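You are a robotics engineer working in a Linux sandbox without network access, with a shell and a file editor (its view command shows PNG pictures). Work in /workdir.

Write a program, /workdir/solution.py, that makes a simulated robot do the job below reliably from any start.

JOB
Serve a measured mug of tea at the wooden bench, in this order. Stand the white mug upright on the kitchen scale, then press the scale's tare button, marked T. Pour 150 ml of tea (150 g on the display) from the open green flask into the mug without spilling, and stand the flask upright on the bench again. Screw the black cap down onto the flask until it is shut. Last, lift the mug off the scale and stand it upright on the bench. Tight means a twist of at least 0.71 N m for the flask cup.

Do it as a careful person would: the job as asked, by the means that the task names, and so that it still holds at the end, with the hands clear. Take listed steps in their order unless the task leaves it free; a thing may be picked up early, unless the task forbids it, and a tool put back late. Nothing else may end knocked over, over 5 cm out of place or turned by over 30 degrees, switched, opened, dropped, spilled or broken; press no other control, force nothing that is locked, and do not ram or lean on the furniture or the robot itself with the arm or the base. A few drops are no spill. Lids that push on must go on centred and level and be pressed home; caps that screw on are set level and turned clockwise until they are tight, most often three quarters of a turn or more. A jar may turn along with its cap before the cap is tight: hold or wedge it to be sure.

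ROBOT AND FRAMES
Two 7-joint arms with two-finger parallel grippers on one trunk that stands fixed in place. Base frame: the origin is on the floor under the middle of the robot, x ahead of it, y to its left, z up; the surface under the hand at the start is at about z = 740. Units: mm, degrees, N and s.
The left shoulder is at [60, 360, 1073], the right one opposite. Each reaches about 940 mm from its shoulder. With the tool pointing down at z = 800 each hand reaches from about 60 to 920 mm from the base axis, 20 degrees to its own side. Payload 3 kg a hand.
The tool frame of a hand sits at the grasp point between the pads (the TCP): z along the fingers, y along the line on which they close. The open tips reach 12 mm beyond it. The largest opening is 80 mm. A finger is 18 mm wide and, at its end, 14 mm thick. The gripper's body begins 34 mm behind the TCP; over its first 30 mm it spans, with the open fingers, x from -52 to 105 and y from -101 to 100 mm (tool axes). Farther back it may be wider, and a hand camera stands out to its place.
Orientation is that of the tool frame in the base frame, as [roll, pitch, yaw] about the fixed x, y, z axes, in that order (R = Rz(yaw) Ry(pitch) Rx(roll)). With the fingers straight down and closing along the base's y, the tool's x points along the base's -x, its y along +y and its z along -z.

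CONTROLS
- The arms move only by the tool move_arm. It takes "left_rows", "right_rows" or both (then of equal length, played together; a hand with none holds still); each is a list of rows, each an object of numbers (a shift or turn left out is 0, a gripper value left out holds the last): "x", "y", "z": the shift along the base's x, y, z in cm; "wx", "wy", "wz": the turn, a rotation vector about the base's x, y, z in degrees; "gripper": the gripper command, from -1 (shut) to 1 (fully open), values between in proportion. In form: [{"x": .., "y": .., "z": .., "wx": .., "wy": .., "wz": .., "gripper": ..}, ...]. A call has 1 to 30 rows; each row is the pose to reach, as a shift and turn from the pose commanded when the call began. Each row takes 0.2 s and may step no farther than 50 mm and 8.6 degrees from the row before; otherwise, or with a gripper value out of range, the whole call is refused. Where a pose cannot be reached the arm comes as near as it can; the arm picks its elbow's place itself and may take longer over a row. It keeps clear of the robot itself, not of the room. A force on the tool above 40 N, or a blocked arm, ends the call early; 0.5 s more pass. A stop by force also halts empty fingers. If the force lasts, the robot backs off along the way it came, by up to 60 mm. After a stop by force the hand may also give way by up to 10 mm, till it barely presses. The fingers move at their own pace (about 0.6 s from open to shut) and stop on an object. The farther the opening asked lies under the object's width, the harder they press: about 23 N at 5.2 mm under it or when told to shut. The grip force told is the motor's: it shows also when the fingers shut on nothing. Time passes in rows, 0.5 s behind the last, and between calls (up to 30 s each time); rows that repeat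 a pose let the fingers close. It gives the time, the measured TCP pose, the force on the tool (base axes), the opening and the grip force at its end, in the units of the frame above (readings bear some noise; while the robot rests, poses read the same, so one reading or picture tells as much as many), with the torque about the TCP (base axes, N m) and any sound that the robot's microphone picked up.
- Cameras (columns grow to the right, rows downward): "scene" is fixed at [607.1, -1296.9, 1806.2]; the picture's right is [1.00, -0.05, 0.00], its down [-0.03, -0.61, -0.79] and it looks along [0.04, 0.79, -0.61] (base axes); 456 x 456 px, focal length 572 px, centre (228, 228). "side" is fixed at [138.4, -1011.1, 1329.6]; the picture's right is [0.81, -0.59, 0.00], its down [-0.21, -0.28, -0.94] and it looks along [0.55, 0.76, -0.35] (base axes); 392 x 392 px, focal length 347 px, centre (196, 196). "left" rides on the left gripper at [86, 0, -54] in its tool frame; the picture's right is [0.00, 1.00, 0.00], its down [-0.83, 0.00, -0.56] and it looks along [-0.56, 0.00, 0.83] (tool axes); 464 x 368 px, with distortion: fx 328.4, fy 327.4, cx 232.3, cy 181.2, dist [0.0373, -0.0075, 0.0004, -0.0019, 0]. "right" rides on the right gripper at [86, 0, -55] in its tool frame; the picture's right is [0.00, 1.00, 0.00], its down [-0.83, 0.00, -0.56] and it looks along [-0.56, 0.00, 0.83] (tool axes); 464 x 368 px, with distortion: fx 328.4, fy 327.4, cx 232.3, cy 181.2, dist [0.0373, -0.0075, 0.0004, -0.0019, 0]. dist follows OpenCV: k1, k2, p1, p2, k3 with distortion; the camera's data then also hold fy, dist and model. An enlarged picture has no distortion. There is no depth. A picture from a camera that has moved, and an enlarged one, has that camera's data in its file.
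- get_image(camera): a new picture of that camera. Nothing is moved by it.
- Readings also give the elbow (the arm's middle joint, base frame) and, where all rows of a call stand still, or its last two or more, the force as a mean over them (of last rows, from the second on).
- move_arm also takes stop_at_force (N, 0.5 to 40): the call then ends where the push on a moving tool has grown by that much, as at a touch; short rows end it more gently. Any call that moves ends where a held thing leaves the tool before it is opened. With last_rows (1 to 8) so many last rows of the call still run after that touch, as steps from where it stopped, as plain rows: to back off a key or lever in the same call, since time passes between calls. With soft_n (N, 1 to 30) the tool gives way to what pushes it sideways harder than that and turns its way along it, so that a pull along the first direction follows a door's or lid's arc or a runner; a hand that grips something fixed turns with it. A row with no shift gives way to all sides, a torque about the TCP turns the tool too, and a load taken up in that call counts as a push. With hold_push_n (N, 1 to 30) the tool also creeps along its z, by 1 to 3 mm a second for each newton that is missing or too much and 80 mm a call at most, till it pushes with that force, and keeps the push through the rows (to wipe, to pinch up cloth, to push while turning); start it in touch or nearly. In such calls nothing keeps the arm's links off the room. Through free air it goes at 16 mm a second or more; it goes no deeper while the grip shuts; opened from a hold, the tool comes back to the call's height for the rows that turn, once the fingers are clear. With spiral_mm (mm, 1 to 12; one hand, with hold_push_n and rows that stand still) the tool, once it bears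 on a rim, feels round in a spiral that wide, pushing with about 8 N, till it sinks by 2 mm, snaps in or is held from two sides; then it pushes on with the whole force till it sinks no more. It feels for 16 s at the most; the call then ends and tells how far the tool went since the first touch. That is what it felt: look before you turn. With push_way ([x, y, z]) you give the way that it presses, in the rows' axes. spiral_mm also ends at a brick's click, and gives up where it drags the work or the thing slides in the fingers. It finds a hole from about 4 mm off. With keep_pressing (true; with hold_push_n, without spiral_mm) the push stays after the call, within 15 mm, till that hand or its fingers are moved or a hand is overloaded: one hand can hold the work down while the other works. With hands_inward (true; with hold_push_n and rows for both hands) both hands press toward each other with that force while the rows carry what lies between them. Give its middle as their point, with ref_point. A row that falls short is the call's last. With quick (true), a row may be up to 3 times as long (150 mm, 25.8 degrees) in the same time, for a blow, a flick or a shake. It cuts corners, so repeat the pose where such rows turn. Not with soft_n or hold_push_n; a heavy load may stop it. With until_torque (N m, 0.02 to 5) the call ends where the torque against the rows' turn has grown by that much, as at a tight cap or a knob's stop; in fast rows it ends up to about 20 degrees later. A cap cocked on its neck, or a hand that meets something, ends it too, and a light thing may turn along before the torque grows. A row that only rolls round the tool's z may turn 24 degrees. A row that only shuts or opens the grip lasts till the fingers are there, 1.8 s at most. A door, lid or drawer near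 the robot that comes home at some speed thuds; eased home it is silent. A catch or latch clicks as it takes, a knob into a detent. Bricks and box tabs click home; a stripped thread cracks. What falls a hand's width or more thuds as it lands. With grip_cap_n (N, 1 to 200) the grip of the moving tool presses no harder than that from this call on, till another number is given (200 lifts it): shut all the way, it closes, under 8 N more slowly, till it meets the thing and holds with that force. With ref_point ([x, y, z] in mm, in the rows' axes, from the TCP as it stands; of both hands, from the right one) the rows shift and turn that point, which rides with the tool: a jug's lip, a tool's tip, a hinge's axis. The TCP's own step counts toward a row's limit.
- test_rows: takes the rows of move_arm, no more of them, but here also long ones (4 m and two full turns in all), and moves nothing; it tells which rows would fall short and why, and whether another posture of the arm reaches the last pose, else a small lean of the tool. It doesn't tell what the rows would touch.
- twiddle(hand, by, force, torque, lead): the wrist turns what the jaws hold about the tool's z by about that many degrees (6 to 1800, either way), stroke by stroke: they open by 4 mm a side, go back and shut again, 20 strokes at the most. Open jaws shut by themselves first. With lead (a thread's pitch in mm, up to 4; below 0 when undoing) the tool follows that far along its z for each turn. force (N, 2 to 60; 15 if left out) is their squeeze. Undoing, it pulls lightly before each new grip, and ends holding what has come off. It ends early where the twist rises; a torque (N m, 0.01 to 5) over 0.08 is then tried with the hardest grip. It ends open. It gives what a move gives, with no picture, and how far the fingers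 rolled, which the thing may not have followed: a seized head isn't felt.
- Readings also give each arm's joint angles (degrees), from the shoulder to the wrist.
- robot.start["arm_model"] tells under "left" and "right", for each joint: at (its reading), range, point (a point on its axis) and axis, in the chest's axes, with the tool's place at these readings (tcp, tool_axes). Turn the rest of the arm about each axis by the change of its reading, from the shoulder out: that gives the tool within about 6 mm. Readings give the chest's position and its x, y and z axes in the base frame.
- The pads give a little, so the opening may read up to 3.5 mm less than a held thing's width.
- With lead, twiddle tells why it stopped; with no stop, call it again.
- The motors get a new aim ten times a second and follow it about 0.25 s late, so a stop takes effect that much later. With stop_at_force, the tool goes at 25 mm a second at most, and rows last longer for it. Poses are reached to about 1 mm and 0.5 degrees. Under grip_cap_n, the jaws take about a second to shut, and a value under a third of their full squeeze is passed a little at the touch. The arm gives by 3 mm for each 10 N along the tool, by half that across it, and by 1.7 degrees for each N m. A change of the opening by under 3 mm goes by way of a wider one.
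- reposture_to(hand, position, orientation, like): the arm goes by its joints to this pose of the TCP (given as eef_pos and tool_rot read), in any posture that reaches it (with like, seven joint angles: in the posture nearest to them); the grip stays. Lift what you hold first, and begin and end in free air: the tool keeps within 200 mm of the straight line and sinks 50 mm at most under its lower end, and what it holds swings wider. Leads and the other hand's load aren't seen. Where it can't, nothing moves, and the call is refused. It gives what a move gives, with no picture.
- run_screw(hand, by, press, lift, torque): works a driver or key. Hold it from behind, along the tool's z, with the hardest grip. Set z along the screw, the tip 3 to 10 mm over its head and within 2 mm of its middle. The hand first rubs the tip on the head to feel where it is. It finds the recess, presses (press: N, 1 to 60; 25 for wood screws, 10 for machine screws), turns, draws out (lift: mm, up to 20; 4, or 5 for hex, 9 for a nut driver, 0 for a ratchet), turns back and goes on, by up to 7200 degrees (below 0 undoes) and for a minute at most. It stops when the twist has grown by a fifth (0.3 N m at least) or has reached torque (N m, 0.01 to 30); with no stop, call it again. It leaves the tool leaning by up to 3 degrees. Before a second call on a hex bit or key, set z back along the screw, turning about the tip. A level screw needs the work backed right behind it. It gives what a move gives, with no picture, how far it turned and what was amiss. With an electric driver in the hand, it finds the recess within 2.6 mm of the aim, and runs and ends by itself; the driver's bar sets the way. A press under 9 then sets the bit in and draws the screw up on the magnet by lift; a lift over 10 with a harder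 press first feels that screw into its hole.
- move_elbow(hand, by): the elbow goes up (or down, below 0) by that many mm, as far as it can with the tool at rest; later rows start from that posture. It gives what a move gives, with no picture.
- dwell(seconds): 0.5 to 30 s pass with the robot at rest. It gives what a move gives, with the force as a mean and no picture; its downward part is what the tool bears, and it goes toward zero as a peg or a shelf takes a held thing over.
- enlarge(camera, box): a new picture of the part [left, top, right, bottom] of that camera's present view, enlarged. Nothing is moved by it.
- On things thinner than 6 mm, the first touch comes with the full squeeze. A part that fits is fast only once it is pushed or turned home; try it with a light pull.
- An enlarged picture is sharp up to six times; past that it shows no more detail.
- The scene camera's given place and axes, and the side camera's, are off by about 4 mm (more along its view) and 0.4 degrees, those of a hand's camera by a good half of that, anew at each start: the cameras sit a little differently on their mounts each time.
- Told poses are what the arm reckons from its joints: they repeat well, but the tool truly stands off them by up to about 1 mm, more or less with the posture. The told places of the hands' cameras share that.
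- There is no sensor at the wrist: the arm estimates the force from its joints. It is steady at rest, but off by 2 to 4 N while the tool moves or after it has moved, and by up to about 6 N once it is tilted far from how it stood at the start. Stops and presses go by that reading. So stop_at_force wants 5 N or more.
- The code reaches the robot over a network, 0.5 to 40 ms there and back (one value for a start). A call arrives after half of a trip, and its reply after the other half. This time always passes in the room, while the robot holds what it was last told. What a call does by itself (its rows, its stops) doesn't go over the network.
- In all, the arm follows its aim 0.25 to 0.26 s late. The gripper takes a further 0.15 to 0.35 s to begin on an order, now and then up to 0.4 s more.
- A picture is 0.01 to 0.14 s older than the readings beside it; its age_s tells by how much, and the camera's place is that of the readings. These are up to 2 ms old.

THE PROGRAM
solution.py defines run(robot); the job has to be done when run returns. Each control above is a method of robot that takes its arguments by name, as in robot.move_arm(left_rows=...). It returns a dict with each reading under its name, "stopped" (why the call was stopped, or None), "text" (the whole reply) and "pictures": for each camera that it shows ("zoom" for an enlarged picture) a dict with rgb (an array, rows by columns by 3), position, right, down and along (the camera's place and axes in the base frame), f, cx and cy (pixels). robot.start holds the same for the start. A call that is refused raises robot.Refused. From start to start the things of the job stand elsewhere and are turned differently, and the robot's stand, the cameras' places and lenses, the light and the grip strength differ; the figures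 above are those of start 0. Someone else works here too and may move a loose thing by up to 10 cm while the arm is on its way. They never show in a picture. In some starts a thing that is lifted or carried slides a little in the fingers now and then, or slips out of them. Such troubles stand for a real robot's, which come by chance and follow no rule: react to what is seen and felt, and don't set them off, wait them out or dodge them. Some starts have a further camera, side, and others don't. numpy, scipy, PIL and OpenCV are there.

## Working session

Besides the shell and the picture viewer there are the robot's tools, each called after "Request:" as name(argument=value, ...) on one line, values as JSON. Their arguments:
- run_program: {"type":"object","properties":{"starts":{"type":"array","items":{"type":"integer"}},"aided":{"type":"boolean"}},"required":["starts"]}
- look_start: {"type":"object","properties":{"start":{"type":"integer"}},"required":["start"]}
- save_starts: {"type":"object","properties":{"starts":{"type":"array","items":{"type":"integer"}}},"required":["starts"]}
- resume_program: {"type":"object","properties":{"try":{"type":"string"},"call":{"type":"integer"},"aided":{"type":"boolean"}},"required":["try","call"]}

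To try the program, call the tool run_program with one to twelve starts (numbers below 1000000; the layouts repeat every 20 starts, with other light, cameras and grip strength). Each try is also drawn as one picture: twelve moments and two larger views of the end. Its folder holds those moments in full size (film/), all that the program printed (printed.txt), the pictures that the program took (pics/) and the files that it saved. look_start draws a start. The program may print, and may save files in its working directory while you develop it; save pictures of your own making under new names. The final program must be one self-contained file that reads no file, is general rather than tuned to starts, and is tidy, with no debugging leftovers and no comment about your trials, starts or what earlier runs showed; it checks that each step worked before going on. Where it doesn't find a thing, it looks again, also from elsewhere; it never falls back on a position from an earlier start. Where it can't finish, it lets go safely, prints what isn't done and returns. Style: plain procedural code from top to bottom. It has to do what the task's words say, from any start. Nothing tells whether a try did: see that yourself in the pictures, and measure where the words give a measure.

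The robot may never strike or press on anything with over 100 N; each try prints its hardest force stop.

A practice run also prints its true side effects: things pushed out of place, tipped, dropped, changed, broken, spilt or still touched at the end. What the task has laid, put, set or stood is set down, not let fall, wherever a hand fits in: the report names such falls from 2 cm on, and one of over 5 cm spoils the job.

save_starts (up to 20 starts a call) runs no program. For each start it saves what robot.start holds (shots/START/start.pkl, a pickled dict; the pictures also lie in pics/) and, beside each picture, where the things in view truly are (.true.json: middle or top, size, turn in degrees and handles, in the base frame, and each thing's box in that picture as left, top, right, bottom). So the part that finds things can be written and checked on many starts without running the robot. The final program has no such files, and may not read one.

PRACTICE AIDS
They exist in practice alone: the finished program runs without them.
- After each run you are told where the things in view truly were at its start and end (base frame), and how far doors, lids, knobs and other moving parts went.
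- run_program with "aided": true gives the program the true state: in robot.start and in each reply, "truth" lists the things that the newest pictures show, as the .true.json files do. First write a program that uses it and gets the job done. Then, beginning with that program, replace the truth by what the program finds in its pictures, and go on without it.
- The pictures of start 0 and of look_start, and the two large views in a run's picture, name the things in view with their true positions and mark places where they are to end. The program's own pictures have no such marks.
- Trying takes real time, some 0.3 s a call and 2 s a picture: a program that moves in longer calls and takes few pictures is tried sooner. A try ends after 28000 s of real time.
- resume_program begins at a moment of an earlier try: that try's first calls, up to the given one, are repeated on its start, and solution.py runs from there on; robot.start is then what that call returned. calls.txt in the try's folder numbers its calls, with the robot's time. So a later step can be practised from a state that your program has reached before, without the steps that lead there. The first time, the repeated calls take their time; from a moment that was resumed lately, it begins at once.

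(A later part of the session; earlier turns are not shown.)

Request:
run_program(starts=[180,187,188,189,190,191,192,193,194,195,196])

```text
start 180: the program ran to its end; ended at 301 s after 276 calls; force stops 0; side effects: none; picture: runs/039_start180/film.png
truly, at the start (base frame, mm): mug middle [518.0, -269.0, 787.0], turned -147.0 degrees; kitchen scale pan top [798.0, -2.0, 758.0], turned -90.0 degrees; kitchen scale tare button middle [694.0, -57.0, 759.0], slid to -0.0 (shut 0.0, open 2.0); vacuum flask middle [779.0, 238.0, 866.0], turned 141.0 degrees; side bench top [740.0, 0.0, 740.0], turned 90.0 degrees; flask cup middle [620.0, 300.0, 773.0], turned 90.0 degrees
truly, at the end (base frame, mm): mug middle [743.0, -239.0, 787.0], turned 168.0 degrees; kitchen scale pan top [798.0, -2.0, 758.0], turned -90.0 degrees; kitchen scale tare button middle [694.0, -57.0, 759.0], slid to -0.0 (shut 0.0, open 2.0); vacuum flask middle [541.0, 100.0, 866.0], turned 132.0 degrees; side bench top [740.0, 0.0, 740.0], turned 90.0 degrees; flask cup middle [541.0, 100.0, 972.0], turned 80.0 degrees
truly, parts that move: kitchen scale tare button slides from 0 (shut) to 2 (open) mm: -0 at the start, -0 to 1.5 on the way, -0 at the end
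Done: 151 g of tea served, flask shut.

start 187: the program ran to its end; ended at 325 s after 290 calls; force stops 0; side effects: none; picture: runs/039_start187/film.png
truly, at the start (base frame, mm): mug middle [513.0, -250.0, 787.0], turned 135.0 degrees; kitchen scale pan top [667.0, 0.0, 758.0], turned -90.0 degrees; kitchen scale tare button middle [563.0, -55.0, 759.0], slid to -0.0 (shut 0.0, open 2.0); vacuum flask middle [574.0, 157.0, 866.0], turned -19.0 degrees; side bench top [740.0, 50.0, 740.0], turned 90.0 degrees
truly, at the end (base frame, mm): mug middle [665.0, -236.0, 787.0], turned 156.0 degrees; kitchen scale pan top [667.0, 0.0, 758.0], turned -90.0 degrees; kitchen scale tare button middle [563.0, -55.0, 759.0], slid to -0.0 (shut 0.0, open 2.0); vacuum flask middle [543.0, 162.0, 866.0], turned -11.0 degrees; side bench top [740.0, 50.0, 740.0], turned 90.0 degrees; flask cup middle [543.0, 162.0, 972.0], turned 79.0 degrees
truly, parts that move: kitchen scale tare button slides from 0 (shut) to 2 (open) mm: -0 at the start, -0 to 1.5 on the way, -0 at the end
While trying to stand the mug on the scale: the mug has slid in the fingers.
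Done: 148 g of tea served, flask shut.

start 188: the program ran to its end; ended at 312 s after 280 calls; force stops 0; side effects: none; picture: runs/039_start188/film.png
truly, at the start (base frame, mm): mug middle [636.0, -486.0, 787.0], turned -74.0 degrees; kitchen scale pan top [798.0, -107.0, 758.0], turned -90.0 degrees; kitchen scale tare button middle [694.0, -162.0, 759.0], slid to -0.0 (shut 0.0, open 2.0); vacuum flask middle [794.0, 78.0, 866.0], turned -103.0 degrees; side bench top [740.0, 0.0, 740.0], turned 90.0 degrees; flask cup middle [620.0, 300.0, 773.0], turned 90.0 degrees
truly, at the end (base frame, mm): mug middle [775.0, -328.0, 787.0], turned -28.0 degrees; kitchen scale pan top [798.0, -107.0, 758.0], turned -90.0 degrees; kitchen scale tare button middle [694.0, -162.0, 759.0], slid to -0.0 (shut 0.0, open 2.0); vacuum flask middle [561.0, 59.0, 866.0], turned -114.0 degrees; side bench top [740.0, 0.0, 740.0], turned 90.0 degrees; flask cup middle [561.0, 59.0, 972.0], turned 73.0 degrees
truly, parts that move: kitchen scale tare button slides from 0 (shut) to 2 (open) mm: -0 at the start, -0 to 1.4 on the way, -0 at the end
Done: 150 g of tea served, flask shut.

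start 189: the program ran to its end; ended at 369 s after 314 calls; force stops 0; side effects: none; picture: runs/039_start189/film.png
truly, at the start (base frame, mm): mug middle [644.0, -428.0, 787.0], turned -9.0 degrees; kitchen scale pan top [722.0, -100.0, 758.0], turned -90.0 degrees; kitchen scale tare button middle [618.0, -155.0, 759.0], slid to -0.0 (shut 0.0, open 2.0); vacuum flask middle [656.0, 134.0, 866.0], turned -6.0 degrees; side bench top [790.0, -50.0, 740.0], turned 90.0 degrees; flask cup middle [670.0, 250.0, 773.0], turned 90.0 degrees
truly, at the end (base frame, mm): mug middle [737.0, -323.0, 787.0], turned 3.0 degrees; kitchen scale pan top [722.0, -100.0, 758.0], turned -90.0 degrees; kitchen scale tare button middle [618.0, -155.0, 759.0], slid to -0.0 (shut 0.0, open 2.0); vacuum flask middle [581.0, 60.0, 866.0], turned -28.0 degrees; side bench top [790.0, -50.0, 740.0], turned 90.0 degrees; flask cup middle [581.0, 60.0, 972.0], turned 78.0 degrees
truly, parts that move: kitchen scale tare button slides from 0 (shut) to 2 (open) mm: -0 at the start, -0 to 1.5 on the way, -0 at the end
While trying to screw the cap on: the cap has slipped out of the fingers.
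Done: 148 g of tea served, flask shut.

start 190: the program ran to its end; ended at 299 s after 273 calls; force stops 0; side effects: none; picture: runs/039_start190/film.png
truly, at the start (base frame, mm): mug middle [700.0, -450.0, 787.0], turned -136.0 degrees; kitchen scale pan top [798.0, -42.0, 758.0], turned -90.0 degrees; kitchen scale tare button middle [694.0, -97.0, 759.0], slid to -0.0 (shut 0.0, open 2.0); vacuum flask middle [639.0, 132.0, 866.0], turned -15.0 degrees; side bench top [740.0, 50.0, 740.0], turned 90.0 degrees
truly, at the end (base frame, mm): mug middle [747.0, -290.0, 787.0], turned -137.0 degrees; kitchen scale pan top [798.0, -42.0, 758.0], turned -90.0 degrees; kitchen scale tare button middle [694.0, -97.0, 759.0], slid to -0.0 (shut 0.0, open 2.0); vacuum flask middle [540.0, 120.0, 866.0], turned -10.0 degrees; side bench top [740.0, 50.0, 740.0], turned 90.0 degrees; flask cup middle [540.0, 120.0, 972.0], turned 75.0 degrees
truly, parts that move: kitchen scale tare button slides from 0 (shut) to 2 (open) mm: -0 at the start, -0 to 1.5 on the way, -0 at the end
Done: 151 g of tea served, flask shut.

start 191: the program ran to its end; ended at 294 s after 269 calls; force stops 0; side effects: none; picture: runs/039_start191/film.png
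truly, at the start (base frame, mm): mug middle [668.0, -366.0, 787.0], turned 116.0 degrees; kitchen scale pan top [712.0, -50.0, 758.0], turned -90.0 degrees; kitchen scale tare button middle [608.0, -105.0, 759.0], slid to -0.0 (shut 0.0, open 2.0); vacuum flask middle [722.0, 329.0, 866.0], turned -33.0 degrees; side bench top [740.0, 0.0, 740.0], turned 90.0 degrees; flask cup middle [620.0, 300.0, 773.0], turned 90.0 degrees
truly, at the end (base frame, mm): mug middle [704.0, -275.0, 787.0], turned 156.0 degrees; kitchen scale pan top [712.0, -50.0, 758.0], turned -90.0 degrees; kitchen scale tare button middle [608.0, -105.0, 759.0], slid to -0.0 (shut 0.0, open 2.0); vacuum flask middle [541.0, 100.0, 866.0], turned -74.0 degrees; side bench top [740.0, 0.0, 740.0], turned 90.0 degrees; flask cup middle [541.0, 100.0, 972.0], turned 77.0 degrees
truly, parts that move: kitchen scale tare button slides from 0 (shut) to 2 (open) mm: -0 at the start, -0 to 1.5 on the way, -0 at the end
Done: 148 g of tea served, flask shut.

start 192: the program ran to its end; ended at 313 s after 285 calls; force stops 0; side effects: none; picture: runs/039_start192/film.png
truly, at the start (base frame, mm): mug middle [559.0, -148.0, 787.0], turned -96.0 degrees; kitchen scale pan top [891.0, 0.0, 758.0], turned -90.0 degrees; kitchen scale tare button middle [787.0, -55.0, 759.0], slid to -0.0 (shut 0.0, open 2.0); vacuum flask middle [821.0, 400.0, 866.0], turned 97.0 degrees; side bench top [690.0, 50.0, 740.0], turned 90.0 degrees; flask cup middle [570.0, 350.0, 773.0], turned 90.0 degrees
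truly, at the end (base frame, mm): mug middle [749.0, -253.0, 787.0], turned -119.0 degrees; kitchen scale pan top [891.0, 0.0, 758.0], turned -90.0 degrees; kitchen scale tare button middle [787.0, -55.0, 759.0], slid to -0.0 (shut 0.0, open 2.0); vacuum flask middle [501.0, 120.0, 866.0], turned 74.0 degrees; side bench top [690.0, 50.0, 740.0], turned 90.0 degrees; flask cup middle [501.0, 120.0, 972.0], turned 76.0 degrees
truly, parts that move: kitchen scale tare button slides from 0 (shut) to 2 (open) mm: -0 at the start, -0 to 1.5 on the way, -0 at the end
Done: 150 g of tea served, flask shut.

start 193: the program ran to its end; ended at 297 s after 270 calls; force stops 0; side effects: none; picture: runs/039_start193/film.png
truly, at the start (base frame, mm): mug middle [725.0, -392.0, 787.0], turned 34.0 degrees; kitchen scale pan top [748.0, -59.0, 758.0], turned -90.0 degrees; kitchen scale tare button middle [644.0, -114.0, 759.0], slid to -0.0 (shut 0.0, open 2.0); vacuum flask middle [513.0, 207.0, 866.0], turned 97.0 degrees; side bench top [690.0, 50.0, 740.0], turned 90.0 degrees; flask cup middle [570.0, 350.0, 773.0], turned 90.0 degrees
truly, at the end (base frame, mm): mug middle [777.0, -275.0, 787.0], turned 24.0 degrees; kitchen scale pan top [748.0, -59.0, 758.0], turned -90.0 degrees; kitchen scale tare button middle [644.0, -114.0, 759.0], slid to -0.0 (shut 0.0, open 2.0); vacuum flask middle [500.0, 120.0, 866.0], turned 84.0 degrees; side bench top [690.0, 50.0, 740.0], turned 90.0 degrees; flask cup middle [500.0, 120.0, 972.0], turned 70.0 degrees
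truly, parts that move: kitchen scale tare button slides from 0 (shut) to 2 (open) mm: -0 at the start, -0 to 1.4 on the way, -0 at the end
Done: 150 g of tea served, flask shut.

start 194: the program ran to its end; ended at 297 s after 277 calls; force stops 0; side effects: none; picture: runs/039_start194/film.png
truly, at the start (base frame, mm): mug middle [513.0, -402.0, 787.0], turned 33.0 degrees; kitchen scale pan top [636.0, -100.0, 758.0], turned -90.0 degrees; kitchen scale tare button middle [532.0, -155.0, 759.0], slid to -0.0 (shut 0.0, open 2.0); vacuum flask middle [489.0, 259.0, 866.0], turned 133.0 degrees; side bench top [740.0, -50.0, 740.0], turned 90.0 degrees; flask cup middle [620.0, 250.0, 773.0], turned 90.0 degrees
truly, at the end (base frame, mm): mug middle [658.0, -316.0, 787.0], turned 22.0 degrees; kitchen scale pan top [636.0, -100.0, 758.0], turned -90.0 degrees; kitchen scale tare button middle [532.0, -155.0, 759.0], slid to -0.0 (shut 0.0, open 2.0); vacuum flask middle [520.0, 60.0, 866.0], turned 105.0 degrees; side bench top [740.0, -50.0, 740.0], turned 90.0 degrees; flask cup middle [520.0, 60.0, 972.0], turned 74.0 degrees
truly, parts that move: kitchen scale tare button slides from 0 (shut) to 2 (open) mm: -0 at the start, -0 to 1.5 on the way, -0 at the end
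Done: 150 g of tea served, flask shut.

start 195: the program ran to its end; ended at 298 s after 278 calls; force stops 0; side effects: none; picture: runs/039_start195/film.png
truly, at the start (base frame, mm): mug middle [541.0, -274.0, 787.0], turned 16.0 degrees; kitchen scale pan top [798.0, -206.0, 758.0], turned -90.0 degrees; kitchen scale tare button middle [694.0, -261.0, 759.0], slid to -0.0 (shut 0.0, open 2.0); vacuum flask middle [658.0, -41.0, 866.0], turned -134.0 degrees; side bench top [740.0, 0.0, 740.0], turned 90.0 degrees; flask cup middle [620.0, 300.0, 773.0], turned 90.0 degrees
truly, at the end (base frame, mm): mug middle [778.0, -441.0, 787.0], turned 0.0 degrees; kitchen scale pan top [798.0, -206.0, 758.0], turned -90.0 degrees; kitchen scale tare button middle [694.0, -261.0, 759.0], slid to -0.0 (shut 0.0, open 2.0); vacuum flask middle [654.0, 45.0, 866.0], turned -113.0 degrees; side bench top [740.0, 0.0, 740.0], turned 90.0 degrees; flask cup middle [654.0, 45.0, 972.0], turned 60.0 degrees
truly, parts that move: kitchen scale tare button slides from 0 (shut) to 2 (open) mm: -0 at the start, -0 to 1.5 on the way, -0 at the end
Done: 149 g of tea served, flask shut.

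start 196: the program ran to its end; ended at 303 s after 266 calls; force stops 0; side effects: none; picture: runs/039_start196/film.png
truly, at the start (base frame, mm): mug middle [736.0, -316.0, 787.0], turned -61.0 degrees; kitchen scale pan top [686.0, 0.0, 758.0], turned -90.0 degrees; kitchen scale tare button middle [582.0, -55.0, 759.0], slid to -0.0 (shut 0.0, open 2.0); vacuum flask middle [466.0, 37.0, 866.0], turned 100.0 degrees; side bench top [690.0, 50.0, 740.0], turned 90.0 degrees; flask cup middle [570.0, 350.0, 773.0], turned 90.0 degrees
truly, at the end (base frame, mm): mug middle [696.0, -246.0, 787.0], turned -30.0 degrees; kitchen scale pan top [686.0, 0.0, 758.0], turned -90.0 degrees; kitchen scale tare button middle [582.0, -55.0, 759.0], slid to -0.0 (shut 0.0, open 2.0); vacuum flask middle [502.0, 141.0, 866.0], turned 111.0 degrees; side bench top [690.0, 50.0, 740.0], turned 90.0 degrees; flask cup middle [502.0, 141.0, 972.0], turned 71.0 degrees
truly, parts that move: kitchen scale tare button slides from 0 (shut) to 2 (open) mm: -0 at the start, -0 to 1.5 on the way, -0 at the end
Done: 150 g of tea served, flask shut.
```

```bash
cd /workdir; cmp solution.py final_v4.py && cmp solution.py runs/039_start196/solution.py && echo same; python - <<'EOF'
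from PIL import Image
import glob
fs=sorted(glob.glob('runs/039_start*/film.png'))
M=Image.new('RGB',(1280,4*190))
for k,f in enumerate(fs):
    im=Image.open(f).convert('RGB'); a=im.crop((120,600,520,1000)).resize((190,190)); b=im.crop((708,600,1212,1000)).resize((236,190))
    M.paste(a,((k%3)*426,(k//3)*190)); M.paste(b,((k%3)*426+190,(k//3)*190))
M.save('ends.png')
EOF
```

```text
same
```

View /workdir/ends.png

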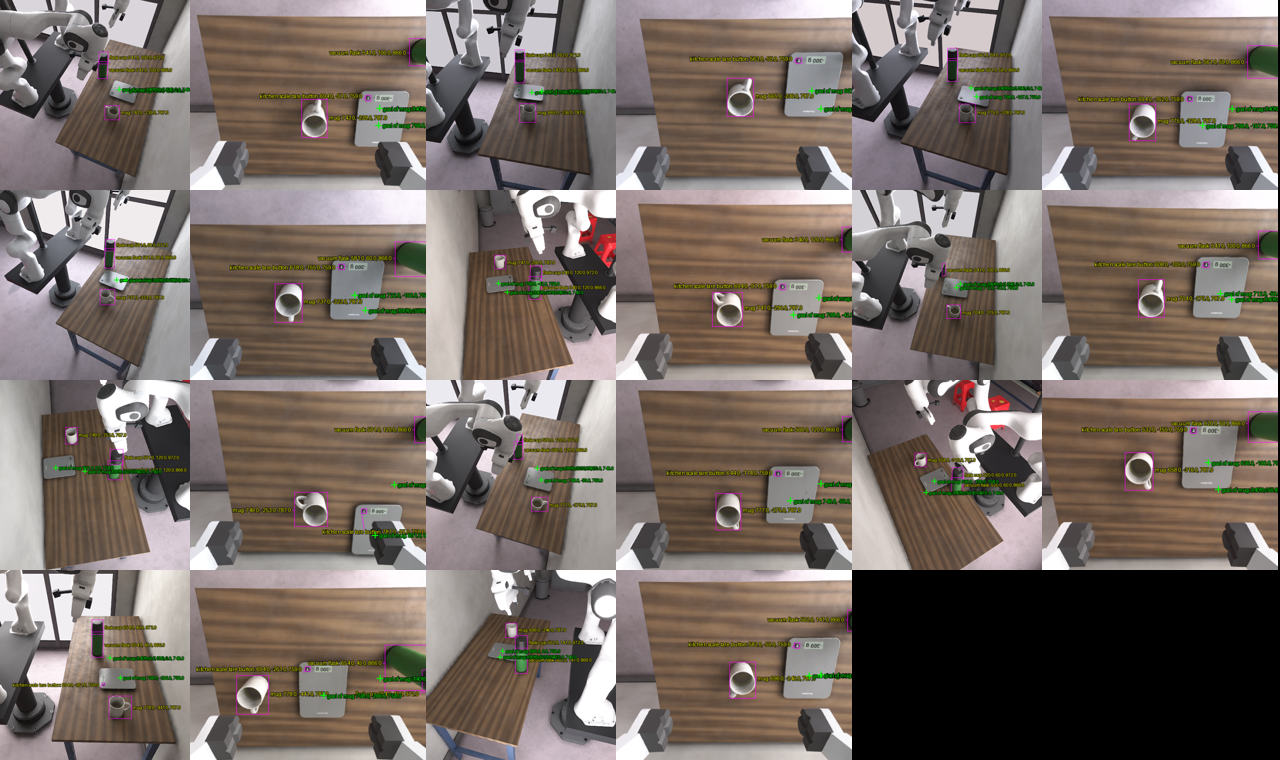

